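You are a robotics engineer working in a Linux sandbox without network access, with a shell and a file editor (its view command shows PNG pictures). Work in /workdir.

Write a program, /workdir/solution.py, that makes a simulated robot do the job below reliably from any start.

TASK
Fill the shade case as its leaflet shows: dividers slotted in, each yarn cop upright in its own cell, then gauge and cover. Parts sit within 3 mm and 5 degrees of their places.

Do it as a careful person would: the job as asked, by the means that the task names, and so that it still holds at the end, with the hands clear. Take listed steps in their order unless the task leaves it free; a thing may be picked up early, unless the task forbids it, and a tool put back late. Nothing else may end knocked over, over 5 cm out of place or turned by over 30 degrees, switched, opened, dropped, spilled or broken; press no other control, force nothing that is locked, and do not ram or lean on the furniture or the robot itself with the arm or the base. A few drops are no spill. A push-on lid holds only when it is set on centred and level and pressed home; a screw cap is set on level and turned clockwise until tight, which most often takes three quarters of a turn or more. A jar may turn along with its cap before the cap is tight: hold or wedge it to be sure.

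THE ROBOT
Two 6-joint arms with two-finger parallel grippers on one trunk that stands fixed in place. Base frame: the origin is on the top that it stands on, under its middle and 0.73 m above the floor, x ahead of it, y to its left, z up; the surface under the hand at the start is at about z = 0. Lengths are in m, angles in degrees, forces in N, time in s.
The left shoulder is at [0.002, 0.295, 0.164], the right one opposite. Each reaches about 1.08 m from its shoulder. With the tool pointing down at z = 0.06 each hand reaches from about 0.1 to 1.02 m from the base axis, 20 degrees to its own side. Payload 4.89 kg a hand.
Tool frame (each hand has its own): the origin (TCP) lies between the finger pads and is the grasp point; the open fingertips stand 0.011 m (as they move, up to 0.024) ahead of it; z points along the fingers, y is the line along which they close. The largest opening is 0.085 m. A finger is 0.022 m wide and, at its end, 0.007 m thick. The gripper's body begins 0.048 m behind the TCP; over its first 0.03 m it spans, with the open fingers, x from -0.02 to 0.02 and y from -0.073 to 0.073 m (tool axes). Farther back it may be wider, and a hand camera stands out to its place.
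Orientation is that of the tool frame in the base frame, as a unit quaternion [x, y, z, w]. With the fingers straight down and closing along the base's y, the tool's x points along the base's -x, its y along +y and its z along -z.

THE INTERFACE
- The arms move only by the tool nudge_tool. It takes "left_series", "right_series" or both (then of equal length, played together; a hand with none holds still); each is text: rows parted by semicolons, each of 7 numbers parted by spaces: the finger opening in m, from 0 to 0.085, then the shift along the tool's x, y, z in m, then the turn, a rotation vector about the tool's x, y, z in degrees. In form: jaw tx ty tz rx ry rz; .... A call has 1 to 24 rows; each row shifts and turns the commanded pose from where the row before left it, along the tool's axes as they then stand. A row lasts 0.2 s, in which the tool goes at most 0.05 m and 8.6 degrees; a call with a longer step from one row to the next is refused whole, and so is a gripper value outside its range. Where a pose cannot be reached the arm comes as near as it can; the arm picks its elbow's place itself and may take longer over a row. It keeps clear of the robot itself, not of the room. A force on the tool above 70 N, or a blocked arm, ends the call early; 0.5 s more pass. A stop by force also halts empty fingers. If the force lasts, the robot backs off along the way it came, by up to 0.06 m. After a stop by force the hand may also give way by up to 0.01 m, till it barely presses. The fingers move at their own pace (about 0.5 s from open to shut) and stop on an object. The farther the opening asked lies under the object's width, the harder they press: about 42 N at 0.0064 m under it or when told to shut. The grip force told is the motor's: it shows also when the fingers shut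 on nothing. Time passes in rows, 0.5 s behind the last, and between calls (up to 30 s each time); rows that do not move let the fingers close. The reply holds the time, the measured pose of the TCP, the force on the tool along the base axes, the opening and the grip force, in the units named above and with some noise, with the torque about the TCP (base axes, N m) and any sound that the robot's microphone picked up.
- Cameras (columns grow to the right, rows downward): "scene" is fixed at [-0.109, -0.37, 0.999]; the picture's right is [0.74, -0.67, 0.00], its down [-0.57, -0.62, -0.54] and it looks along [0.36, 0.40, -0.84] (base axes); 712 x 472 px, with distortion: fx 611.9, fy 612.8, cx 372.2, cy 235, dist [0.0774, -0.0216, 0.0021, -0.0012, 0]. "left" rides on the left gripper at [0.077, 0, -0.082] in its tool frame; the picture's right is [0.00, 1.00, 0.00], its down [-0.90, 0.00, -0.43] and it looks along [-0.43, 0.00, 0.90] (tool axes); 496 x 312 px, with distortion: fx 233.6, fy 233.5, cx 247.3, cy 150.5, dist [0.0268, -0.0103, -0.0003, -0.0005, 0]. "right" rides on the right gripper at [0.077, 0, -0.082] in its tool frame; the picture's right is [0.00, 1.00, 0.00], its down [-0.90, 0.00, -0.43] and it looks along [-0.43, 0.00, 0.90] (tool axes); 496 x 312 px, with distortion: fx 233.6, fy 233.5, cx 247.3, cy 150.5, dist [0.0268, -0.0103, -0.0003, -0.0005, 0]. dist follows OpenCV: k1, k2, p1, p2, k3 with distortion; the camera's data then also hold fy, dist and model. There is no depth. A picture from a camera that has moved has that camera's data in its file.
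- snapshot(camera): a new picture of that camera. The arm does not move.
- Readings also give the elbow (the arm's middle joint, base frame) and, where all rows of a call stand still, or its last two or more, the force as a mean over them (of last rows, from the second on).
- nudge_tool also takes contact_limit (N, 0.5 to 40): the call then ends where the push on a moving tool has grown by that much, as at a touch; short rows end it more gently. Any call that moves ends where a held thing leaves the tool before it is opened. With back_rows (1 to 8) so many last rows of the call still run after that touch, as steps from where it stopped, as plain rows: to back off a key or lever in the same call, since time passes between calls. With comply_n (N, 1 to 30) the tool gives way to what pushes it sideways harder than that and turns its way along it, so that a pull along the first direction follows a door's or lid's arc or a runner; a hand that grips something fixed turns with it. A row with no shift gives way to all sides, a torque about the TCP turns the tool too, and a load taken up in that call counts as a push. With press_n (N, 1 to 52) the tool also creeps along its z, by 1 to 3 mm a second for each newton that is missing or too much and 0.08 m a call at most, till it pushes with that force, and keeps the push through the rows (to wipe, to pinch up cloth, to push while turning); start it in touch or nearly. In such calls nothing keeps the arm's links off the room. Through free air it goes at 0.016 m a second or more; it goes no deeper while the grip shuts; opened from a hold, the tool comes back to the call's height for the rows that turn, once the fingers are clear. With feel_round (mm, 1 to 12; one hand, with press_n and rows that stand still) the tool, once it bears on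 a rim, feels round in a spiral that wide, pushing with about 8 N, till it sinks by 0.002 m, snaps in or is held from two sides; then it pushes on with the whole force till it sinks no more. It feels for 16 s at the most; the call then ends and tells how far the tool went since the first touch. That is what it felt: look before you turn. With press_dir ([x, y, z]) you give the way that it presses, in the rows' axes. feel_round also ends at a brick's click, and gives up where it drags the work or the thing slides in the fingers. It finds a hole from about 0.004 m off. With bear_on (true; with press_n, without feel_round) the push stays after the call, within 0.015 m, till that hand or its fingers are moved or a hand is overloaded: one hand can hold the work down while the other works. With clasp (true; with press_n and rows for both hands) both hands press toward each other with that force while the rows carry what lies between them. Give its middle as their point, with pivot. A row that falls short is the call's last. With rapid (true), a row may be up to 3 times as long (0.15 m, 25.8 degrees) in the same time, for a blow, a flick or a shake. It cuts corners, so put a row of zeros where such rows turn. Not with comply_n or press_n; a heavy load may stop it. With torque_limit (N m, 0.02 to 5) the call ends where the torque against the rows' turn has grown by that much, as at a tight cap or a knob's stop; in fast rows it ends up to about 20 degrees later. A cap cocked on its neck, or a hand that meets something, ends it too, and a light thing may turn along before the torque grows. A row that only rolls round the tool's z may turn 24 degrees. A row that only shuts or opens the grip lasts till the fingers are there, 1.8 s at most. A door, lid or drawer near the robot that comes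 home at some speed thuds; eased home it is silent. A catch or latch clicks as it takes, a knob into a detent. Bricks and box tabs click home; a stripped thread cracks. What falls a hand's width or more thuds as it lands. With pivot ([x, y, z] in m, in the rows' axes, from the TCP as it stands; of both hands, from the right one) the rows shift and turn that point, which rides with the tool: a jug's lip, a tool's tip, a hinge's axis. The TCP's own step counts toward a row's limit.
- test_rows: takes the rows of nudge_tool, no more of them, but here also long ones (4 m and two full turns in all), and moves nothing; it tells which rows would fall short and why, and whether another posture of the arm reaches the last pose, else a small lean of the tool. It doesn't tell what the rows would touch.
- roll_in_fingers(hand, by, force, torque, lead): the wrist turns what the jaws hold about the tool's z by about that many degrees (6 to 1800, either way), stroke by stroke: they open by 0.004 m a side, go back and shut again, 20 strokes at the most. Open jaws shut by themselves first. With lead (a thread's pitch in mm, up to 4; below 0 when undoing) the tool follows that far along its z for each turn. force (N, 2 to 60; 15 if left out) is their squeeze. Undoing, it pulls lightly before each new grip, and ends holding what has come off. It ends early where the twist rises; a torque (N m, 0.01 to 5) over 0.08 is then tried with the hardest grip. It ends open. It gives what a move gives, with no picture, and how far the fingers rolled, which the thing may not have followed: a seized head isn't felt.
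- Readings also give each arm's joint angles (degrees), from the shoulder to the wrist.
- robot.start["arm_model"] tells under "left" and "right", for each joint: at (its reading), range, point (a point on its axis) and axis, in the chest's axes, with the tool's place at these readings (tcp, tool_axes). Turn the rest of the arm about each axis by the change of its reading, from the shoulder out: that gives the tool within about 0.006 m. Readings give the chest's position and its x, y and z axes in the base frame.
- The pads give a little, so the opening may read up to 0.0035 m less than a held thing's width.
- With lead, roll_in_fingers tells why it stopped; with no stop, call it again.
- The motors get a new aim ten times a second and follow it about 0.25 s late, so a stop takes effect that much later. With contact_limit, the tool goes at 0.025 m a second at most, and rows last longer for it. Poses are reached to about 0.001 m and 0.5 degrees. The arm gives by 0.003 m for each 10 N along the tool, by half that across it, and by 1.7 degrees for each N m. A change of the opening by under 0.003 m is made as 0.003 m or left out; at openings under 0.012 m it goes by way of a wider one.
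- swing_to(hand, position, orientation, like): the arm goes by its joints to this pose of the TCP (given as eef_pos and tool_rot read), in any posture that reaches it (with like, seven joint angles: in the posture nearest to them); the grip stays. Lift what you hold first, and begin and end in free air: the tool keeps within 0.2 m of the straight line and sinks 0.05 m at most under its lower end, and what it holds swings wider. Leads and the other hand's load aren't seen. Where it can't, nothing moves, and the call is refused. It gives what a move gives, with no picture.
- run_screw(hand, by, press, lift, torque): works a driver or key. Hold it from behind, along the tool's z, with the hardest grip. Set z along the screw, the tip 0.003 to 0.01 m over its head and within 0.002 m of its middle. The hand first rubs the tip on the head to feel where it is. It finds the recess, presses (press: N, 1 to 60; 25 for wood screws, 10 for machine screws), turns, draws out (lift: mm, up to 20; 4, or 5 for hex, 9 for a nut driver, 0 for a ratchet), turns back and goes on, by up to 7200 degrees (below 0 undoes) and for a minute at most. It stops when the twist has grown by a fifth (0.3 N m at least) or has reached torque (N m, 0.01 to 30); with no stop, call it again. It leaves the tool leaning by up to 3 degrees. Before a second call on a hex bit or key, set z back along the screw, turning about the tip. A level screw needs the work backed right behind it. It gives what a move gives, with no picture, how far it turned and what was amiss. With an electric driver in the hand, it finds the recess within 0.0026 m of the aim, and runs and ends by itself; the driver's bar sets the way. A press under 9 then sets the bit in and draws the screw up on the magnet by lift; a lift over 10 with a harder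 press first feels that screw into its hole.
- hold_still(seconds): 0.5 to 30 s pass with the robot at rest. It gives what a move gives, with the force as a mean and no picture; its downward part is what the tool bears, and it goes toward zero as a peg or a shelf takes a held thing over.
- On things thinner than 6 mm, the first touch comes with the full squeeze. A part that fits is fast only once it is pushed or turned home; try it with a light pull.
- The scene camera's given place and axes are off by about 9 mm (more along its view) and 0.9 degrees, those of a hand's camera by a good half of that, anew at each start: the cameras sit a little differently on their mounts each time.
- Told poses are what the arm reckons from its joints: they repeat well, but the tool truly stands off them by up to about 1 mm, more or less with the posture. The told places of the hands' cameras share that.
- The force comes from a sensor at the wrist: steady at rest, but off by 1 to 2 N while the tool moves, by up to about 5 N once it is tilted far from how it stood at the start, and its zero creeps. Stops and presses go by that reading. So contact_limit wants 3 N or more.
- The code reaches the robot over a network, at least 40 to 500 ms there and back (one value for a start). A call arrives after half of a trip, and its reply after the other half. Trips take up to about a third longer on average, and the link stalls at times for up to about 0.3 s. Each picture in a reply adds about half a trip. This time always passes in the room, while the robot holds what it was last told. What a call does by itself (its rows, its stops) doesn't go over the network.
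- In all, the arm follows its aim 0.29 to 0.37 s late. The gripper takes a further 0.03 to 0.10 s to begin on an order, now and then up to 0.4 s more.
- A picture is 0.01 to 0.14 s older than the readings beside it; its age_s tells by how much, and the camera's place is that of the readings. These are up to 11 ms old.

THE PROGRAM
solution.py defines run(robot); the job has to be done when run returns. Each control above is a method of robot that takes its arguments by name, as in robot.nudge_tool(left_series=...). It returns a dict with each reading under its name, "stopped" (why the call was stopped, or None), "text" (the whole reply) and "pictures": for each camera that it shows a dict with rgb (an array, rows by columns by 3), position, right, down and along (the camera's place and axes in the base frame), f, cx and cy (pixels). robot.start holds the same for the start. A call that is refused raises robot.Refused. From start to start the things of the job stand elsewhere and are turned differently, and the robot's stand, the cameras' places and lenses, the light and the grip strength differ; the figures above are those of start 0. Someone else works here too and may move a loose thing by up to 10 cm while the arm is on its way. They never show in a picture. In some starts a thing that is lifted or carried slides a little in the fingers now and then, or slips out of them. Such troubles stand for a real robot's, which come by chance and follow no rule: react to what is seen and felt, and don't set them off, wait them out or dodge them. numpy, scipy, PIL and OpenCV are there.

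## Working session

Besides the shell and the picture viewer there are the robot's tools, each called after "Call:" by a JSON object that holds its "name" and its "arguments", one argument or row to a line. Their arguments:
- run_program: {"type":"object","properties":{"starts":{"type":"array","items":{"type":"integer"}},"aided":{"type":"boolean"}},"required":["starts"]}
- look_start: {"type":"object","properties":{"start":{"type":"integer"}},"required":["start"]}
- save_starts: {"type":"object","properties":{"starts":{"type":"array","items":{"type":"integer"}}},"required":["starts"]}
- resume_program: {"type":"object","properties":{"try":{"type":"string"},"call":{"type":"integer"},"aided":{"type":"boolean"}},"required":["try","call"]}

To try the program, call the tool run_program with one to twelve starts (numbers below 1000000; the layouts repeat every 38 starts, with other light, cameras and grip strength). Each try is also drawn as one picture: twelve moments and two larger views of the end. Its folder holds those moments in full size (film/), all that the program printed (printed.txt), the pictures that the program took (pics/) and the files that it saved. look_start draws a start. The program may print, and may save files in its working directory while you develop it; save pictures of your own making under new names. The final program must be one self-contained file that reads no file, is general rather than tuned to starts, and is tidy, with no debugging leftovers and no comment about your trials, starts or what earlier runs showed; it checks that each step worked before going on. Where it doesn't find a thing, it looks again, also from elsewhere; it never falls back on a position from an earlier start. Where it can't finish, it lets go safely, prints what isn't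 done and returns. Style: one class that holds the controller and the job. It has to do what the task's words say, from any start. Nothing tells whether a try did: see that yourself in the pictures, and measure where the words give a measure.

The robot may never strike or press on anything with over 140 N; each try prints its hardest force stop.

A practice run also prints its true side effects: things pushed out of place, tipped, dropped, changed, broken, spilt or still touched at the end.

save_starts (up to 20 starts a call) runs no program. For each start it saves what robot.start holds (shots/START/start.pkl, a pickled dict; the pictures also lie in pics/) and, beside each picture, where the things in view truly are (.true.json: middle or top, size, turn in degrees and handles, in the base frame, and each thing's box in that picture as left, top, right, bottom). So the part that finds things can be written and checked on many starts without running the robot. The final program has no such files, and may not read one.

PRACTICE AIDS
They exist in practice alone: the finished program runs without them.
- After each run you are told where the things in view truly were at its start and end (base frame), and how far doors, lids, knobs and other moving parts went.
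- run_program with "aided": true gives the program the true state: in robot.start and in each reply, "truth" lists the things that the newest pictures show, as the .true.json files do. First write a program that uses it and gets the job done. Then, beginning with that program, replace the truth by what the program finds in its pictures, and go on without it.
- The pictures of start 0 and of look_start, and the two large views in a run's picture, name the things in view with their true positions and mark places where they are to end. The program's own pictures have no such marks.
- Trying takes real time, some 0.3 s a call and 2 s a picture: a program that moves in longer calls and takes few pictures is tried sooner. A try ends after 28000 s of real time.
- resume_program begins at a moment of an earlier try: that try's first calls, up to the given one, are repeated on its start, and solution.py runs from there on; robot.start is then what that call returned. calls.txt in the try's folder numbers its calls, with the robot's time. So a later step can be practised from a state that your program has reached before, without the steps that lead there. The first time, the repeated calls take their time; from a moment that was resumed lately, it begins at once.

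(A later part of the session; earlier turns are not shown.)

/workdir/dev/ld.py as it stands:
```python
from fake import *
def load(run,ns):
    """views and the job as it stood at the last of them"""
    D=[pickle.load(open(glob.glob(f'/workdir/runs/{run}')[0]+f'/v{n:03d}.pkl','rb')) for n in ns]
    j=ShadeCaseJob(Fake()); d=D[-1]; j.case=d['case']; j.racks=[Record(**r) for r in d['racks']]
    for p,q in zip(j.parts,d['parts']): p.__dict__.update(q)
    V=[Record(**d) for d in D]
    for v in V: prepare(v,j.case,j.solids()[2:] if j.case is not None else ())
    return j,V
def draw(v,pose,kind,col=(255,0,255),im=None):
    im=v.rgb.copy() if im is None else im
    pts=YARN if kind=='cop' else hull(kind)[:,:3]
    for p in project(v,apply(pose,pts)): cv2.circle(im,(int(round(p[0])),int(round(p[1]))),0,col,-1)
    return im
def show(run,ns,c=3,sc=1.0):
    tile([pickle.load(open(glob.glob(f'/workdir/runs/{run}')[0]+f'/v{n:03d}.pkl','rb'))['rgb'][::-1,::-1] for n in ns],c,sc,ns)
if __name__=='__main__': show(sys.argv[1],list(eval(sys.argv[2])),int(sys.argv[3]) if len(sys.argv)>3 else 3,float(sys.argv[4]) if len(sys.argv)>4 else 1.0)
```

Call:
{"name": "run_program", "arguments": {
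  "starts": [164,165,166,168,169,170,171,172],
  "aided": true
}}

```text
start 164: the program ran to its end; ended at 1341 s after 604 calls; force stops 0; side effects: none; picture: runs/039_start164/film.png
truly, at the start (base frame, m): long divider middle [0.225, 0.32, 0.026], turned -90.0 degrees; long divider middle [0.275, 0.32, 0.026], turned -90.0 degrees; short divider middle [0.42, -0.12, 0.026], turned 0.0 degrees; short divider middle [0.42, -0.16, 0.026], turned 0.0 degrees; short divider middle [0.42, -0.2, 0.026], turned 0.0 degrees; red yarn cop middle [0.535, -0.237, 0.044], turned -168.0 degrees; pink yarn cop middle [0.23, -0.135, 0.044], turned -90.0 degrees; orange yarn cop middle [0.488, -0.022, 0.044], turned -122.0 degrees; yellow yarn cop middle [0.304, -0.139, 0.044], turned 150.0 degrees; green yarn cop middle [0.519, -0.346, 0.044], turned -73.0 degrees; teal yarn cop middle [0.424, -0.277, 0.044], turned 26.0 degrees; blue yarn cop middle [0.21, -0.276, 0.044], turned -93.0 degrees; purple yarn cop middle [0.298, -0.271, 0.044], turned -90.0 degrees; white yarn cop middle [0.216, -0.449, 0.018], turned -176.0 degrees; grey yarn cop middle [0.422, -0.449, 0.018], turned -1.0 degrees; brown yarn cop middle [0.366, -0.389, 0.044], turned 170.0 degrees
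truly, at the end (base frame, m): long divider middle [0.331, 0.04, 0.032], turned -90.0 degrees; long divider middle [0.381, 0.04, 0.032], turned -90.0 degrees; short divider middle [0.356, -0.01, 0.032], turned 0.0 degrees; short divider middle [0.356, 0.04, 0.032], turned 0.0 degrees; short divider middle [0.356, 0.09, 0.032], turned 0.0 degrees; red yarn cop middle [0.535, -0.237, 0.044], turned -168.0 degrees; pink yarn cop middle [0.23, -0.135, 0.044], turned -90.0 degrees; orange yarn cop middle [0.516, 0.19, 0.044], turned -119.0 degrees; yellow yarn cop middle [0.304, -0.139, 0.044], turned 150.0 degrees; green yarn cop middle [0.519, -0.346, 0.044], turned -73.0 degrees; teal yarn cop middle [0.424, -0.277, 0.044], turned 26.0 degrees; blue yarn cop middle [0.21, -0.276, 0.044], turned -93.0 degrees; purple yarn cop middle [0.298, -0.271, 0.044], turned -90.0 degrees; white yarn cop middle [0.216, -0.449, 0.018], turned -176.0 degrees; grey yarn cop middle [0.422, -0.449, 0.018], turned -1.0 degrees; brown yarn cop middle [0.366, -0.389, 0.044], turned 170.0 degrees
Stopped: the right short divider could not be brought to its place.
Not done: right short divider, red cop, pink cop, orange cop, yellow cop, green cop, teal cop, blue cop, purple cop, white cop, grey cop, brown cop, black cop, gauge, cover.

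start 165: the program ran to its end; ended at 1621 s after 842 calls; force stops 0; side effects: none; picture: runs/039_start165/film.png
truly, at the start (base frame, m): long divider middle [0.175, 0.22, 0.026], turned -90.0 degrees; long divider middle [0.225, 0.22, 0.026], turned -90.0 degrees; short divider middle [0.371, -0.22, 0.026], turned 0.0 degrees; short divider middle [0.371, -0.26, 0.026], turned 0.0 degrees; short divider middle [0.371, -0.3, 0.026], turned 0.0 degrees; red yarn cop middle [0.265, -0.536, 0.018], turned 0.0 degrees; pink yarn cop middle [0.141, 0.035, 0.044], turned 171.0 degrees; orange yarn cop middle [0.464, -0.547, 0.018], turned 3.0 degrees; yellow yarn cop middle [0.464, -0.397, 0.044], turned 136.0 degrees; green yarn cop middle [0.24, -0.413, 0.044], turned -159.0 degrees; teal yarn cop middle [0.253, -0.289, 0.044], turned -32.0 degrees; purple yarn cop middle [0.072, -0.118, 0.018], turned -85.0 degrees; white yarn cop middle [0.404, -0.412, 0.044], turned 87.0 degrees; grey yarn cop middle [0.157, -0.029, 0.044], turned 104.0 degrees; brass wraps gauge middle [0.28, 0.24, 0.032], turned -90.0 degrees; clear case cover middle [0.433, 0.294, 0.062], turned -14.0 degrees
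truly, at the end (base frame, m): long divider middle [0.28, -0.06, 0.032], turned -90.0 degrees; long divider middle [0.33, -0.06, 0.032], turned -90.0 degrees; short divider middle [0.305, -0.06, 0.032], turned 0.0 degrees; short divider middle [0.305, -0.01, 0.032], turned 0.0 degrees; short divider middle [0.305, -0.11, 0.032], turned 0.0 degrees; red yarn cop middle [0.356, 0.015, 0.052], turned -146.0 degrees; pink yarn cop middle [0.356, -0.035, 0.052], turned 128.0 degrees; orange yarn cop middle [0.356, -0.084, 0.052], turned 107.0 degrees; yellow yarn cop middle [0.356, -0.134, 0.052], turned -155.0 degrees; green yarn cop middle [0.306, 0.016, 0.052], turned 20.0 degrees; teal yarn cop middle [0.306, -0.035, 0.052], turned -47.0 degrees; blue yarn cop middle [0.305, -0.085, 0.052], turned -32.0 degrees; purple yarn cop middle [0.306, -0.134, 0.052], turned -80.0 degrees; white yarn cop middle [0.255, 0.015, 0.052], turned -131.0 degrees; grey yarn cop middle [0.256, -0.035, 0.052], turned 90.0 degrees; brown yarn cop middle [0.255, -0.085, 0.052], turned -126.0 degrees
The case is filled and covered.

start 166: the program ran to its end; ended at 2035 s after 919 calls; force stops 0; side effects: none; picture: runs/039_start166/film.png
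truly, at the start (base frame, m): long divider middle [0.225, 0.32, 0.026], turned -90.0 degrees; long divider middle [0.275, 0.32, 0.026], turned -90.0 degrees; short divider middle [0.42, -0.12, 0.026], turned 0.0 degrees; short divider middle [0.42, -0.16, 0.026], turned 0.0 degrees; short divider middle [0.42, -0.2, 0.026], turned 0.0 degrees; red yarn cop middle [0.41, -0.242, 0.044], turned 94.0 degrees; orange yarn cop middle [0.301, -0.144, 0.044], turned -31.0 degrees; yellow yarn cop middle [0.469, -0.28, 0.044], turned -11.0 degrees; green yarn cop middle [0.235, -0.369, 0.044], turned -150.0 degrees; teal yarn cop middle [0.502, -0.441, 0.018], turned 178.0 degrees; blue yarn cop middle [0.248, -0.216, 0.044], turned 82.0 degrees; purple yarn cop middle [0.368, -0.447, 0.018], turned 1.0 degrees; white yarn cop middle [0.485, -0.046, 0.044], turned -78.0 degrees; grey yarn cop middle [0.188, -0.072, 0.044], turned -123.0 degrees; brown yarn cop middle [0.301, -0.448, 0.018], turned -177.0 degrees; black yarn cop middle [0.353, -0.31, 0.044], turned 85.0 degrees
truly, at the end (base frame, m): long divider middle [0.331, 0.04, 0.032], turned -90.0 degrees; long divider middle [0.381, 0.04, 0.032], turned -90.0 degrees; short divider middle [0.356, 0.04, 0.032], turned 0.0 degrees; short divider middle [0.356, -0.011, 0.032], turned 0.0 degrees; short divider middle [0.356, 0.09, 0.032], turned 0.0 degrees; red yarn cop middle [0.405, 0.114, 0.052], turned 149.0 degrees; pink yarn cop middle [0.405, 0.064, 0.052], turned -56.0 degrees; orange yarn cop middle [0.406, 0.015, 0.052], turned 74.0 degrees; yellow yarn cop middle [0.406, -0.035, 0.052], turned 46.0 degrees; green yarn cop middle [0.355, 0.114, 0.052], turned 29.0 degrees; teal yarn cop middle [0.356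, 0.065, 0.052], turned 101.0 degrees; blue yarn cop middle [0.356, 0.015, 0.052], turned 131.0 degrees; purple yarn cop middle [0.356, -0.035, 0.052], turned 85.0 degrees; white yarn cop middle [0.305, 0.114, 0.052], turned -75.0 degrees; grey yarn cop middle [0.306, 0.064, 0.052], turned -125.0 degrees; brown yarn cop middle [0.305, 0.015, 0.052], turned -135.0 degrees
The case is filled and covered.

start 168: the program ran to its end; ended at 1878 s after 998 calls; force stops 0; side effects: none; picture: runs/039_start168/film.png
truly, at the start (base frame, m): long divider middle [0.225, 0.37, 0.026], turned -90.0 degrees; long divider middle [0.275, 0.37, 0.026], turned -90.0 degrees; short divider middle [0.42, -0.07, 0.026], turned 0.0 degrees; short divider middle [0.42, -0.11, 0.026], turned 0.0 degrees; short divider middle [0.42, -0.15, 0.026], turned 0.0 degrees; red yarn cop middle [0.302, -0.312, 0.044], turned 81.0 degrees; pink yarn cop middle [0.123, -0.184, 0.018], turned -90.0 degrees; orange yarn cop middle [0.376, -0.233, 0.044], turned 60.0 degrees; yellow yarn cop middle [0.498, -0.229, 0.044], turned 123.0 degrees; green yarn cop middle [0.227, -0.271, 0.044], turned -102.0 degrees; teal yarn cop middle [0.485, 0.003, 0.044], turned -95.0 degrees; blue yarn cop middle [0.133, 0.096, 0.018], turned -89.0 degrees; purple yarn cop middle [0.232, -0.187, 0.044], turned -138.0 degrees; white yarn cop middle [0.217, -0.337, 0.044], turned 59.0 degrees; grey yarn cop middle [0.536, 0.076, 0.044], turned -83.0 degrees; brown yarn cop middle [0.518, -0.297, 0.044], turned 115.0 degrees
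truly, at the end (base frame, m): long divider middle [0.329, 0.09, 0.032], turned -90.0 degrees; long divider middle [0.379, 0.09, 0.032], turned -90.0 degrees; short divider middle [0.354, 0.09, 0.032], turned 0.0 degrees; short divider middle [0.354, 0.04, 0.032], turned 0.0 degrees; short divider middle [0.354, 0.14, 0.032], turned 0.0 degrees; red yarn cop middle [0.404, 0.164, 0.052], turned 103.0 degrees; pink yarn cop middle [0.403, 0.114, 0.052], turned -33.0 degrees; orange yarn cop middle [0.405, 0.065, 0.052], turned -142.0 degrees; yellow yarn cop middle [0.404, 0.015, 0.052], turned 176.0 degrees; green yarn cop middle [0.354, 0.164, 0.052], turned 57.0 degrees; teal yarn cop middle [0.355, 0.114, 0.052], turned -89.0 degrees; blue yarn cop middle [0.355, 0.065, 0.052], turned -101.0 degrees; purple yarn cop middle [0.354, 0.014, 0.052], turned -3.0 degrees; white yarn cop middle [0.303, 0.164, 0.052], turned 156.0 degrees; grey yarn cop middle [0.305, 0.115, 0.052], turned -28.0 degrees; brown yarn cop middle [0.304, 0.064, 0.052], turned 168.0 degrees
The case is filled and covered.

start 169: the program ran to its end; ended at 1881 s after 852 calls; force stops 0; side effects: none; picture: runs/039_start169/film.png
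truly, at the start (base frame, m): long divider middle [0.225, 0.32, 0.026], turned -90.0 degrees; long divider middle [0.275, 0.32, 0.026], turned -90.0 degrees; short divider middle [0.42, -0.12, 0.026], turned 0.0 degrees; short divider middle [0.42, -0.16, 0.026], turned 0.0 degrees; short divider middle [0.42, -0.2, 0.026], turned 0.0 degrees; red yarn cop middle [0.377, -0.438, 0.018], turned -179.0 degrees; pink yarn cop middle [0.189, -0.076, 0.044], turned -72.0 degrees; orange yarn cop middle [0.476, -0.345, 0.044], turned 59.0 degrees; yellow yarn cop middle [0.473, -0.245, 0.044], turned -155.0 degrees; green yarn cop middle [0.304, -0.438, 0.018], turned 179.0 degrees; teal yarn cop middle [0.528, -0.093, 0.044], turned 172.0 degrees; blue yarn cop middle [0.212, -0.442, 0.018], turned 179.0 degrees; purple yarn cop middle [0.508, -0.029, 0.044], turned -38.0 degrees; white yarn cop middle [0.358, -0.306, 0.044], turned 13.0 degrees; grey yarn cop middle [0.137, 0.043, 0.018], turned -91.0 degrees; brown yarn cop middle [0.532, -0.155, 0.044], turned 120.0 degrees
truly, at the end (base frame, m): long divider middle [0.329, 0.039, 0.032], turned -90.0 degrees; long divider middle [0.379, 0.039, 0.032], turned -90.0 degrees; short divider middle [0.354, 0.04, 0.032], turned 0.0 degrees; short divider middle [0.354, 0.089, 0.032], turned 0.0 degrees; short divider middle [0.354, -0.011, 0.032], turned 0.0 degrees; red yarn cop middle [0.405, 0.114, 0.052], turned -128.0 degrees; pink yarn cop middle [0.415, -0.311, 0.044], turned -67.0 degrees; orange yarn cop middle [0.405, 0.015, 0.052], turned 154.0 degrees; yellow yarn cop middle [0.405, -0.035, 0.052], turned -108.0 degrees; green yarn cop middle [0.355, 0.114, 0.052], turned 11.0 degrees; teal yarn cop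 middle [0.355, 0.064, 0.052], turned -118.0 degrees; blue yarn cop middle [0.355, 0.014, 0.052], turned -131.0 degrees; purple yarn cop middle [0.356, -0.036, 0.052], turned -37.0 degrees; white yarn cop middle [0.38, 0.02, 0.088], turned -40.0 degrees; grey yarn cop middle [0.137, 0.043, 0.018], turned -91.0 degrees; brown yarn cop middle [0.532, -0.155, 0.044], turned 120.0 degrees
Stopped: the white cop could not be brought to its place.
Not done: pink cop, white cop, grey cop, brown cop, black cop, gauge, cover.

start 170: the program ran to its end; ended at 1009 s after 464 calls; force stops 0; side effects: none; picture: runs/039_start170/film.png
truly, at the start (base frame, m): long divider middle [0.225, 0.32, 0.026], turned -90.0 degrees; long divider middle [0.275, 0.32, 0.026], turned -90.0 degrees; short divider middle [0.42, -0.12, 0.026], turned 0.0 degrees; short divider middle [0.42, -0.16, 0.026], turned 0.0 degrees; short divider middle [0.42, -0.2, 0.026], turned 0.0 degrees; red yarn cop middle [0.512, -0.265, 0.044], turned -133.0 degrees; pink yarn cop middle [0.186, -0.305, 0.044], turned 92.0 degrees; orange yarn cop middle [0.302, -0.336, 0.044], turned 95.0 degrees; yellow yarn cop middle [0.392, -0.298, 0.044], turned 57.0 degrees; green yarn cop middle [0.286, -0.125, 0.044], turned -160.0 degrees; teal yarn cop middle [0.47, -0.449, 0.018], turned 3.0 degrees; blue yarn cop middle [0.229, -0.248, 0.044], turned 151.0 degrees; purple yarn cop middle [0.297, -0.195, 0.044], turned 113.0 degrees; white yarn cop middle [0.404, -0.446, 0.018], turned -3.0 degrees; grey yarn cop middle [0.198, 0.076, 0.044], turned -136.0 degrees; brown yarn cop middle [0.502, -0.33, 0.044], turned 144.0 degrees
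truly, at the end (base frame, m): long divider middle [0.329, 0.04, 0.032], turned -90.0 degrees; long divider middle [0.379, 0.04, 0.032], turned -90.0 degrees; short divider middle [0.354, 0.09, 0.032], turned 0.0 degrees; short divider middle [0.354, 0.04, 0.032], turned 0.0 degrees; short divider middle [0.354, -0.01, 0.032], turned 0.0 degrees; red yarn cop middle [0.405, 0.115, 0.052], turned -115.0 degrees; pink yarn cop middle [0.186, -0.305, 0.044], turned 92.0 degrees; orange yarn cop middle [0.302, -0.336, 0.044], turned 95.0 degrees; yellow yarn cop middle [0.392, -0.298, 0.044], turned 57.0 degrees; green yarn cop middle [0.286, -0.125, 0.044], turned -160.0 degrees; teal yarn cop middle [0.47, -0.449, 0.018], turned 3.0 degrees; blue yarn cop middle [0.229, -0.248, 0.044], turned 151.0 degrees; purple yarn cop middle [0.297, -0.195, 0.044], turned 113.0 degrees; white yarn cop middle [0.404, -0.446, 0.018], turned -3.0 degrees; grey yarn cop middle [0.198, 0.076, 0.044], turned -136.0 degrees; brown yarn cop middle [0.502, -0.33, 0.044], turned 145.0 degrees
Stopped: the pink cop could not be brought to its place.
Not done: pink cop, orange cop, yellow cop, green cop, teal cop, blue cop, purple cop, white cop, grey cop, brown cop, black cop, gauge, cover.

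start 171: the program ran to its end; ended at 1608 s after 810 calls; force stops 0; side effects: none; picture: runs/039_start171/film.png
truly, at the start (base frame, m): long divider middle [0.225, 0.22, 0.026], turned -90.0 degrees; long divider middle [0.275, 0.22, 0.026], turned -90.0 degrees; short divider middle [0.42, -0.22, 0.026], turned 0.0 degrees; short divider middle [0.42, -0.26, 0.026], turned 0.0 degrees; short divider middle [0.42, -0.3, 0.026], turned 0.0 degrees; red yarn cop middle [0.359, -0.353, 0.044], turned -90.0 degrees; pink yarn cop middle [0.138, -0.13, 0.018], turned -89.0 degrees; orange yarn cop middle [0.14, -0.066, 0.018], turned -90.0 degrees; yellow yarn cop middle [0.257, -0.354, 0.044], turned -16.0 degrees; green yarn cop middle [0.218, -0.213, 0.044], turned -166.0 degrees; teal yarn cop middle [0.483, -0.138, 0.044], turned -133.0 degrees; blue yarn cop middle [0.355, -0.549, 0.018], turned -176.0 degrees; purple yarn cop middle [0.197, -0.314, 0.044], turned -31.0 degrees; white yarn cop middle [0.487, -0.538, 0.018], turned -180.0 degrees; grey yarn cop middle [0.539, -0.404, 0.044], turned -30.0 degrees; brown yarn cop middle [0.18, -0.551, 0.018], turned -3.0 degrees
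truly, at the end (base frame, m): long divider middle [0.329, -0.06, 0.032], turned -90.0 degrees; long divider middle [0.379, -0.06, 0.032], turned -90.0 degrees; short divider middle [0.354, -0.06, 0.032], turned 0.0 degrees; short divider middle [0.354, -0.11, 0.032], turned 0.0 degrees; short divider middle [0.354, -0.01, 0.032], turned 0.0 degrees; red yarn cop middle [0.405, 0.014, 0.052], turned -45.0 degrees; pink yarn cop middle [0.404, -0.035, 0.052], turned -153.0 degrees; orange yarn cop middle [0.436, -0.45, 0.044], turned 154.0 degrees; yellow yarn cop middle [0.415, -0.27, 0.044], turned 28.0 degrees; green yarn cop middle [0.214, 0.209, 0.044], turned -99.0 degrees; teal yarn cop middle [0.436, -0.37, 0.044], turned -172.0 degrees; blue yarn cop middle [0.515, -0.411, 0.044], turned 158.0 degrees; purple yarn cop middle [0.517, -0.15, 0.044], turned 26.0 degrees; white yarn cop middle [0.514, 0.031, 0.044], turned -38.0 degrees; grey yarn cop middle [0.516, -0.07, 0.044], turned 54.0 degrees; brown yarn cop middle [0.302, -0.083, 0.052], turned 141.0 degrees
Stopped: the brown cop could not be brought to its place.
Not done: orange cop, yellow cop, green cop, teal cop, blue cop, purple cop, white cop, grey cop, brown cop, black cop, gauge, cover.

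start 172: the program ran to its end; ended at 1542 s after 818 calls; force stops 0; side effects: none; picture: runs/039_start172/film.png
truly, at the start (base frame, m): long divider middle [0.225, 0.27, 0.026], turned -90.0 degrees; long divider middle [0.275, 0.27, 0.026], turned -90.0 degrees; short divider middle [0.42, -0.17, 0.026], turned 0.0 degrees; short divider middle [0.42, -0.21, 0.026], turned 0.0 degrees; short divider middle [0.42, -0.25, 0.026], turned 0.0 degrees; red yarn cop middle [0.264, -0.34, 0.044], turned 72.0 degrees; pink yarn cop middle [0.134, 0.128, 0.018], turned -88.0 degrees; orange yarn cop middle [0.256, -0.218, 0.044], turned 25.0 degrees; yellow yarn cop middle [0.523, -0.084, 0.044], turned -13.0 degrees; green yarn cop middle [0.244, -0.492, 0.018], turned -180.0 degrees; teal yarn cop middle [0.204, -0.378, 0.044], turned 106.0 degrees; blue yarn cop middle [0.187, 0.028, 0.044], turned -124.0 degrees; purple yarn cop middle [0.193, -0.058, 0.044], turned -113.0 degrees; white yarn cop middle [0.497, -0.42, 0.044], turned -4.0 degrees; grey yarn cop middle [0.404, -0.303, 0.044], turned -104.0 degrees; brown yarn cop middle [0.535, -0.322, 0.044], turned 174.0 degrees
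truly, at the end (base frame, m): long divider middle [0.33, -0.011, 0.032], turned -90.0 degrees; long divider middle [0.379, -0.011, 0.032], turned -90.0 degrees; short divider middle [0.355, 0.039, 0.032], turned 0.0 degrees; short divider middle [0.354, -0.011, 0.032], turned 0.0 degrees; short divider middle [0.354, -0.061, 0.032], turned 0.0 degrees; red yarn cop middle [0.404, 0.065, 0.052], turned -15.0 degrees; pink yarn cop middle [0.404, 0.014, 0.052], turned -48.0 degrees; orange yarn cop middle [0.405, -0.035, 0.052], turned 103.0 degrees; yellow yarn cop middle [0.404, -0.085, 0.052], turned -48.0 degrees; green yarn cop middle [0.354, 0.063, 0.052], turned 176.0 degrees; teal yarn cop middle [0.354, 0.014, 0.052], turned -74.0 degrees; blue yarn cop middle [0.354, -0.037, 0.052], turned -162.0 degrees; purple yarn cop middle [0.354, -0.087, 0.052], turned -122.0 degrees; white yarn cop middle [0.303, 0.064, 0.052], turned 35.0 degrees; grey yarn cop middle [0.305, 0.014, 0.052], turned -48.0 degrees; brown yarn cop middle [0.303, -0.036, 0.052], turned -71.0 degrees
The case is filled and covered.
```

```bash
cd /workdir/runs; awk '/PLAN right short/{f=1} f' 039_start164/log.txt | grep -v '^      \.' | cut -c1-190 | sed 's/  */ /g' | head -90
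```

```text
[282 621s] PLAN right short divider [ 419.8 -119.9 26. ] ['right home lean0 cost0.2'] cpu0.3
 confirm v43 right short divider True sh0.93/56 moved [ 0.5 -0.4 -0.1] err[ 0.2 -0.3 -0.1] tilt0/0
 pick right w4.0 lean-0
 grip v44 True sh0.76/37 [-0.1 0.3 0. ] -0.0 err[ 1.2 -0.4 12. ] tilt1/0
 SHORT send<straight<slot_in<put stopped in row 1 (right hand): the force on the tool changed left [-0.3 -0.3 -1.9] q [ 38. 11. 115. 123. 88. -142.] F [-0.8, 0.4, -0.5]
 slot False calls 2 [-4.4 0.2 42.7]
 LEVEL [ 0. -0. 11.8]
 grip v45 True sh0.74/35 [-0.9 -0.1 0.1] -0.0 err[-0.5 0.3 -0.2] tilt1/0
 STOP 326 stopped in row 9 (right hand): the held thing left the tool; the commanded pose is now the measured one
 SHORT send<straight<move<<genexpr> stopped in row 9 (right hand): the held thing left the tool; left [-0.1 -1. -0. ] q [ 37. 12. 115. 123. 87. -143.] F [-0.6, 0.4, 0.1]
 slot False calls 25 [ 5. -1.9 33.9]
[326 716s] LOST right short divider w0.0 at [360.5 -12.1 65.9]
[333 729s] identify v46-48 cpu0 missing: ['right short divider']
[359 800s] FALLEN v46-60 right short divider ['m0.31', 'm0.37', 'c0.02', 'm0.42', 'c0.03'] None cpu19
[365 819s] identify v61-63 cpu0 missing: ['right short divider']
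[378 850s] FALLEN v61-69 right short divider ['m0.36', 'm0.50', 'c0.11'] [451.2 86.1 1.6] err[ 95.2 -3.9 -30.4] tilt0/176 cpu11
[378 850s] PLAN right short divider [451.2 86.1 1.6] [] cpu0.2
[378 850s] PLAN orange cop [488.1 -22. 43.5] ['right stand lean0 cost4.7'] cpu2.2
 confirm v70 orange cop True sh0.89/71 moved [0.3 0. 0. ] err[ 0.4 0. -0.5] tilt0/0
 pick right w36.0 lean-0
 grip v71 True sh0.92/49 [ 0.2 0.2 -0.2] 0.0 err[-0.6 -0.1 0.1] tilt0/0
 down True [ 0.4 -0.1 0.4]
[394 892s] PLAN right short divider [451.2 86.1 1.6] [] cpu0.1
[394 892s] PLAN cover [470.1 315. 61.7] ['left stand lean0 cost1.4'] cpu2.3
 confirm v72 cover False sh0.05/167 moved [0. 0. 0.] 
 pick None None
[403 916s] identify v73-75 cpu1 missing: [] cover [444.8 356.6 61.4] z1.00
[403 916s] PLAN right short divider [451.2 86.1 1.6] [] cpu0.1
[403 916s] PLAN orange cop [515.8 89.6 43.5] ['right stand lean0 cost4.7'] cpu2.2
 confirm v76 orange cop True sh0.93/70 moved [0.2 0.2 0. ] err[ 0. -0.1 -0.5] tilt0/0
 pick right w35.5 lean0
 STOP 414 stopped in row 5 (right hand): the held thing left the tool; the commanded pose is now the measured one
 SOUND 414 heard: thud
 SHORT send<travel<go<carry stopped in row 5 (right hand): the held thing left the tool; left [ -3.9 -96. -23.9] q [ 35. 25. 82. 108. 90. 52.] F [-0.8, 0.1, -0.6]
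 travel failed right [414 944s]
[414 944s] LOST orange cop w28.5 at [519. 65.8 162.9]
[420 956s] identify v77-79 cpu0 missing: [] orange cop [517.3 91.6 43.5] z1.00
[420 956s] PLAN right short divider [451.2 86.1 1.6] [] cpu0.1
[420 956s] PLAN orange cop [517.3 91.6 43.5] ['right stand lean0 cost4.7'] cpu2.3
 confirm v80 orange cop True sh0.91/70 moved [0.1 0. 0. ] err[ 0.3 0.6 -0.5] tilt0/0
 pick right w36.0 lean-0
 grip v81 True sh0.96/50 [-0.3 0.2 -0.4] 0.1 err[ 0.8 -0.3 0.2] tilt0/0
 down True [-0.5 -0.6 0.2]
[437 993s] PLAN right short divider [451.2 86.1 1.6] [] cpu0.2
[437 993s] PLAN orange cop [514.6 -31. 43.5] ['right stand lean0 cost4.6'] cpu1.6
 confirm v82 orange cop True sh0.88/69 moved [ 0.4 -0.6 0. ] err[-0. -0.5 -0.5] tilt0/0
 pick right w36.0 lean0
 grip v83 True sh0.94/50 [ 0.2 0.2 -0.1] -0.1 err[0.4 0.3 0.1] tilt0/0
 down True [ 0.3 -0.2 -0. ]
[456 1030s] PLAN right short divider [451.2 86.1 1.6] [] cpu0.1
[456 1030s] PLAN orange cop [515.6 129.6 43.5] ['right stand lean0 cost4.6'] cpu1.5
 confirm v84 orange cop True sh0.93/70 moved [-0.2 -0.2 0. ] err[ 0.5 0.4 -0.5] tilt0/0
 pick right w36.0 lean-0
 grip v85 True sh0.94/50 [-0. 0.1 -0.2] -0.2 err[ 0.6 -0.4 0.5] tilt0/0
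 down True [-0.9 0.3 0.3]
[473 1065s] PLAN right short divider [451.2 86.1 1.6] [] cpu0.2
[473 1065s] PLAN orange cop [514.2 10.1 43.5] ['right stand lean0 cost4.6'] cpu1.9
 confirm v86 orange cop True sh0.84/68 moved [ 0.1 -0.1 0. ] err[ 0.3 -0.1 -0.5] tilt0/0
 pick right w36.0 lean0
 grip v87 True sh0.94/49 [ 0.1 0. -0.2] 0.1 err[-0.5 -0.2 0.8] tilt1/0
 down True [ 0.2 -0.4 0.6]
[490 1100s] PLAN right short divider [451.2 86.1 1.6] [] cpu0.1
[490 1100s] PLAN orange cop [515.5 129.3 43.5] ['right stand lean0 cost4.6'] cpu1.6
 confirm v88 orange cop True sh0.88/69 moved [-0. -0.1 0. ] err[ 0.5 0.2 -0.5] tilt0/0
 pick right w35.5 lean-0
 grip v89 True sh0.96/49 [-0.1 0.1 -0.2] 0.2 err[-0.2 -0.7 0.5] tilt1/0
 down True [0.7 0.5 0.3]
[507 1134s] PLAN right short divider [451.2 86.1 1.6] [] cpu0.2
[507 1134s] PLAN orange cop [515.7 -9.7 43.5] ['right stand lean0 cost4.6'] cpu1.7
 confirm v90 orange cop True sh0.89/70 moved [-0. 0.1 0. ] err[ 0.7 0.4 -0.5] tilt0/0
 pick right w35.5 lean-0
 grip v91 True sh0.90/50 [-0.3 0.1 -0.3] -0.1 err[0.5 0.3 0.5] tilt0/0
 down True [0.2 0.7 0.3]
[524 1169s] PLAN right short divider [451.2 86.1 1.6] [] cpu0.2
[524 1169s] PLAN orange cop [515.5 130.5 43.5] ['right stand lean0 cost4.6'] cpu1.7
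 confirm v92 orange cop True sh0.89/70 moved [0. 0.5 0. ] err[ 0.5 0. -0.5] tilt0/0
 pick right w35.5 lean-0
 grip v93 True sh0.96/48 [-0.3 0.1 -0.4] 0.1 err[ 0.6 -0.1 0.7] tilt0/0
 down True [-0.4 0.3 0.4]
[540 1202s] PLAN right short divider [451.2 86.1 1.6] [] cpu0.1
[540 1202s] PLAN orange cop [514.7 30. 43.5] ['right stand lean0 cost4.6'] cpu1.5
 confirm v94 orange cop True sh0.87/69 moved [-0.3 -0.1 0. ] err[ 0.4 -0.1 -0.5] tilt0/0
 pick right w35.5 lean0
 grip v95 True sh0.88/48 [-0.2 0.3 -0.3] -0.0 err[0.8 0.5 0.4] tilt0/0
 down True [-0.5 0.2 0.4]
[559 1240s] PLAN right short divider [451.2 86.1 1.6] [] cpu0.1
[559 1240s] PLAN orange cop [514.9 170. 43.5] ['right stand lean0 cost4.6'] cpu1.4
 confirm v96 orange cop True sh0.93/69 moved [-0.4 0. 0. ] err[ 0.5 -0. -0.5] tilt0/0
 pick right w35.5 lean0
 grip v97 True sh1.00/48 [-0.4 0.3 -0.4] -0.0 err[-0.1 0.3 0.4] tilt0/0
```

```bash
cd /workdir/runs; awk '/grip v45/{f=1} /LOST right short/{f=0} f' 039_start164/log.txt | cut -c1-150 | sed 's/  */ /g' | tail -14; cd ../dev; ./pd ld.py 039_start164 '[45,46,47,48,64,66]' 3 1.2
```

```text
 . [ 1.4 0. 0. -3.9 8.1] is [ 0.9 -0.1 -0.1 -2.9 8.8] load [-2.7 -0.2 -0.3 1.3 -0.7]
 . [ 1.4 2.5 0. -3.9 8.1] is [ 0.8 0.7 -0.2 -4.2 7.9] load [-2.8 -1.6 -0.5 1.4 -0.4]
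 . [ 1.4 -2.5 0. -3.9 8.1] is [ 0.8 -1.9 0.9 -3.7 8.6] load [-2. 1. -0.3 0.5 -0.1]
 . [ 1.4 0. 0. -3.9 8.1] is [ 0.8 -0.6 0.4 -3.9 7.8] load [-1.6 -1.5 -0.2 0.7 -0.3]
 . [ 2.5 0. 0. -3.9 8.1] is [ 0.8 -0.8 0.2 -4. 8.1] load [-3.2 -0.9 -0.3 0.9 0.1]
 . [ 2.5 4. 0. -3.9 8.1] is [ 1.2 2.2 -0.1 -3.3 8.8] load [-4.6 -2.2 -0.4 0.9 0.2]
 . [ 2.5 -4. 0. -3.9 8.1] is [ 1.6 -3.7 0.6 -2.9 8.8] load [-3.2 1.8 -0.2 2.2 0.3]
 . [ 2.5 0. 0. -3.9 8.1] is [ 1.4 -1.6 -0.6 -3.8 8.5] load [-1.5 -1.4 -0.3 -0.1 -0.1]
 . [ 3.6 0. 0. -3.9 8.1] is [ 1.7 -0.9 0.1 -3.4 9.3] load [-4.1 -1.7 -0.4 0.9 0.1]
 . [ 3.6 6. 0. -3.9 8.1] is [ 2.1 3.4 -0.8 -3.2 9.5] load [-6. -3. -0.2 2.8 -0.6]
 STOP 326 stopped in row 9 (right hand): the held thing left the tool; the commanded pose is now the measured one
 SHORT send<straight<move<<genexpr> stopped in row 9 (right hand): the held thing left the tool; left [-0.1 -1. -0. ] q [ 37. 12. 115. 123. 
 . [ 3.6 -6. 0. -3.9 8.1] is [ 3.9 -2.7 -0.8 -3.6 7.8] load [-0.2 -0.3 -0.1 0.1 0.1]
 slot False calls 25 [ 5. -1.9 33.9]
```

```bash
cd /workdir/runs; for s in 169 170 171; do echo == $s; awk '/DROPPED/{f=1} f' 039_start$s/log.txt | grep -v '^      \.' | grep -v 'grip v.* True\|down True\|pick right\|pick left\|confirm.*True\|home lean.*cost[0-3]\.\|SOUND' | cut -c1-170 | sed 's/  */ /g' | head -60; done
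```

```text
== 169
[361 728s] DROPPED pink cop 12 18
 travel failed right [361 728s]
[361 728s] LOST pink cop w28.4 at [404.8 65. 169.2]
[367 740s] identify v41-43 cpu1 missing: ['pink cop']
[373 752s] identify v44-46 cpu2 missing: [] pink cop [413.9 18.1 57.8] z0.49
[427 864s] PLAN green cop [ 304.6 -438.6 18. ] ['left lay lean-95 cost8.9'] cpu3.3
[487 998s] PLAN blue cop [ 213.2 -442.4 18. ] ['left lay lean-95 cost10.7'] cpu2.0
 STOP 514 stopped in row 6 (left hand): the held thing left the tool; the commanded pose is now the measured one
 SHORT send<straight<pick<advance stopped in row 6 (left hand): the held thing left the tool; left [0.6 0.5 0.2] q [ 62. 63. 31. 93. 125. 92.] F [-1.8, -0.1, 0.6]
[514 1066s] LOST blue cop w28.4 at [ 490. -331. 122.4]
 pick None None
[523 1086s] identify v62-64 cpu0 missing: [] blue cop [ 488.8 -321.3 43.5] z1.00
[534 1108s] DROPPED blue cop 10 14
 travel failed right [534 1108s]
[534 1108s] LOST blue cop w28.7 at [361.5 8.9 139.4]
[541 1125s] identify v66-68 cpu0 missing: [] blue cop [434.8 -96.7 43.5] z1.00
[588 1213s] DROPPED white cop 8 13
 travel failed right [588 1213s]
[588 1213s] LOST white cop w28.7 at [331.5 76.9 146.5]
[594 1224s] identify v74-76 cpu1 missing: ['white cop']
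[600 1236s] identify v77-79 cpu3 missing: [] white cop [379.5 30.9 101.6] z-1.00
[600 1236s] PLAN white cop [379.5 30.9 101.6] ['right lay lean125 cost9.8'] cpu2.1
 confirm v80 white cop False sh0.39/36 moved [0. 0. 0.] err[ 0.5 10.9 13.6] tilt105/175
 pick None None
[608 1259s] identify v81-83 cpu1 missing: ['white cop']
[614 1271s] identify v84-86 cpu3 missing: ['white cop']
[621 1290s] identify v87-89 cpu3 missing: ['white cop']
[628 1308s] identify v90-92 cpu3 missing: ['white cop']
[636 1329s] identify v93-95 cpu3 missing: ['white cop']
[664 1413s] identify v96-104 cpu1 missing: [] white cop [315.9 -34.1 31.6] z-0.92
[664 1413s] PLAN white cop [315.9 -34.1 31.6] ['right lay lean155 cost13.9'] cpu0.9
 confirm v105 white cop False sh0.46/28 moved [0. 0. 0.] err[-63.1 -54.1 -56.4] tilt105/156
 pick None None
[674 1438s] identify v106-108 cpu1 missing: ['white cop']
[680 1450s] identify v109-111 cpu3 missing: ['white cop']
[687 1467s] identify v112-114 cpu3 missing: ['white cop']
[696 1492s] identify v115-117 cpu3 missing: ['white cop']
[702 1505s] identify v118-120 cpu2 missing: ['white cop']
[725 1573s] identify v121-128 cpu3 missing: ['white cop']
[744 1622s] identify v129-135 cpu2 missing: [] white cop [383.9 35.7 62.7] z0.53
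[744 1622s] PLAN white cop [383.9 35.7 62.7] [] cpu1.1
[744 1622s] PLAN orange cop [404.2 14.6 51.5] [] cpu1.2
[744 1622s] PLAN pink cop [405.2 65.1 51.5] ['right stand lean12 cost6.2'] cpu1.8
[762 1665s] PLAN white cop [383.9 35.7 62.7] [] cpu1.0
[762 1665s] PLAN orange cop [404.2 14.6 51.5] [] cpu1.1
[762 1665s] PLAN blue cop [355.3 14.6 51.5] [] cpu1.2
[762 1665s] PLAN teal cop [354.1 64.5 51.5] ['right stand lean0 cost5.8'] cpu1.6
 confirm v138 teal cop False sh1.00/14 moved [0. 0. 0.] err[-0.9 0.5 -0.5] tilt0/0
 pick None None
[770 1684s] identify v139-141 cpu1 missing: [] teal cop [354.4 63.9 51.5] z1.00
[770 1684s] PLAN white cop [383.9 35.7 62.7] [] cpu1.0
[770 1684s] PLAN orange cop [404.2 14.6 51.5] [] cpu1.0
[770 1684s] PLAN blue cop [355.3 14.6 51.5] [] cpu1.0
[770 1684s] PLAN teal cop [354.4 63.9 51.5] ['right stand lean0 cost6.0'] cpu1.5
 confirm v142 teal cop False sh1.00/14 moved [0. 0. 0.] err[-0.6 -0.1 -0.5] tilt0/0
 pick None None
[778 1703s] identify v143-145 cpu1 missing: [] teal cop [354.5 64. 51.5] z1.00
[778 1703s] PLAN white cop [383.9 35.7 62.7] [] cpu1.0
[778 1703s] PLAN orange cop [404.2 14.6 51.5] [] cpu1.0
[778 1703s] PLAN teal cop [354.5 64. 51.5] ['right stand lean0 cost6.1'] cpu1.6
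== 170
== 171
[321 609s] DROPPED red cop 5 11
 travel failed right [321 609s]
[321 609s] LOST red cop w28.5 at [437.8 -66.3 146.3]
[327 618s] identify v41-43 cpu0 missing: [] red cop [ 459.4 -186.8 43.5] z1.00
[365 695s] PLAN orange cop [140. -67. 18.] ['right lay lean-80 cost7.8'] cpu2.3
[457 875s] PLAN blue cop [ 355.4 -548.4 18. ] ['right lay lean-95 cost8.0'] cpu1.5
[487 944s] DROPPED blue cop 13 23
 travel failed right [487 944s]
[487 944s] LOST blue cop w28.5 at [ 388.8 -131.5 178.3]
[493 956s] identify v61-63 cpu0 missing: [] blue cop [ 408.2 -213.3 43.5] z1.00
[529 1023s] PLAN white cop [ 486.6 -537.1 18. ] ['right lay lean-95 cost7.9'] cpu2.0
[585 1139s] PLAN brown cop [ 180.3 -551.3 18. ] ['left lay lean-125 cost12.9'] cpu1.4
[615 1215s] DROPPED brown cop 4 10
 travel failed right [615 1215s]
[615 1215s] LOST brown cop w28.5 at [314.3 -73.6 218. ]
[621 1228s] identify v77-79 cpu2 missing: [] brown cop [303.6 -84.2 29.5] z0.40
[621 1228s] PLAN brown cop [303.6 -84.2 29.5] [] cpu1.1
[621 1228s] PLAN blue cop [354. -85.3 51.5] ['right stand lean0 cost5.0'] cpu0.5
[639 1265s] PLAN brown cop [303.6 -84.2 29.5] [] cpu1.0
[639 1265s] PLAN grey cop [304.8 -35.7 51.5] ['right stand lean0 cost5.5'] cpu1.0
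 GONE brown cop
 pick None None
[647 1281s] identify v83-85 cpu2 missing: [] brown cop [299.9 -83.1 34.5] z0.36
[647 1281s] PLAN brown cop [299.9 -83.1 34.5] [] cpu0.9
[647 1281s] PLAN grey cop [304.1 -35.7 51.5] ['right stand lean12 cost6.7'] cpu1.8
[666 1319s] PLAN brown cop [299.9 -83.1 34.5] [] cpu0.8
[666 1319s] PLAN teal cop [354.3 -36.1 51.5] ['right stand lean0 cost5.2'] cpu1.3
[683 1353s] PLAN brown cop [299.9 -83.1 34.5] [] cpu0.7
[683 1353s] PLAN purple cop [ 354.9 -135.4 51.5] ['right stand lean0 cost5.6'] cpu1.7
[702 1388s] PLAN brown cop [299.9 -83.1 34.5] [] cpu0.6
[702 1388s] PLAN white cop [305.3 14.3 51.5] ['right stand lean0 cost5.6'] cpu1.4
[720 1423s] PLAN brown cop [299.9 -83.1 34.5] [] cpu0.7
[720 1423s] PLAN orange cop [404.1 -84.9 51.5] ['right stand lean0 cost5.8'] cpu1.1
[739 1457s] PLAN brown cop [299.9 -83.1 34.5] [] cpu0.6
[739 1457s] PLAN green cop [355. 14.8 51.5] ['right stand lean-12 cost5.9'] cpu1.6
 confirm v96 green cop False sh1.00/9 moved [0. 0. 0.] err[-1. 0.8 -0.5] tilt0/0
 pick None None
[747 1478s] identify v97-99 cpu1 missing: [] green cop [355.4 14.5 51.5] z1.00
[747 1478s] PLAN brown cop [299.9 -83.1 34.5] [] cpu0.6
[747 1478s] PLAN green cop [355.4 14.5 51.5] ['right stand lean0 cost5.9'] cpu1.5
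[766 1516s] PLAN brown cop [299.9 -83.1 34.5] [] cpu0.4
[766 1516s] PLAN pink cop [404.9 -35.4 51.5] ['right stand lean0 cost6.0'] cpu1.2
 GONE brown cop
 pick None None
[774 1531s] identify v103-105 cpu2 missing: [] brown cop [303.8 -83.8 29.2] z-0.71
[774 1531s] PLAN brown cop [303.8 -83.8 29.2] [] cpu0.4
[774 1531s] PLAN pink cop [403.8 -34.4 51.5] ['right stand lean0 cost5.9'] cpu1.1
 GONE brown cop
 pick None None
[782 1548s] identify v107-109 cpu2 missing: [] brown cop [303.7 -83.9 31.5] z0.74
[782 1548s] PLAN brown cop [303.7 -83.9 31.5] [] cpu0.4
[782 1548s] PLAN yellow cop [ 404.8 -136.3 51.5] ['right stand lean0 cost5.9'] cpu1.4
AUDIT [] [ 1. -0.4 0.1] 0.08 orange cop [ 32. -365.1 -7.5] tilt0 yaw154.0 yellow cop [ 10.9 -135.1 -7.5] tilt0 yaw28.0 green cop [-139.9 194. -7.5] tilt0 yaw
[810 1608s] END ['orange cop', 'yellow cop', 'green cop', 'teal cop', 'blue cop', 'purple cop', 'white cop', 'grey cop', 'brown cop', 'black cop', 'gauge', 'cover']
```

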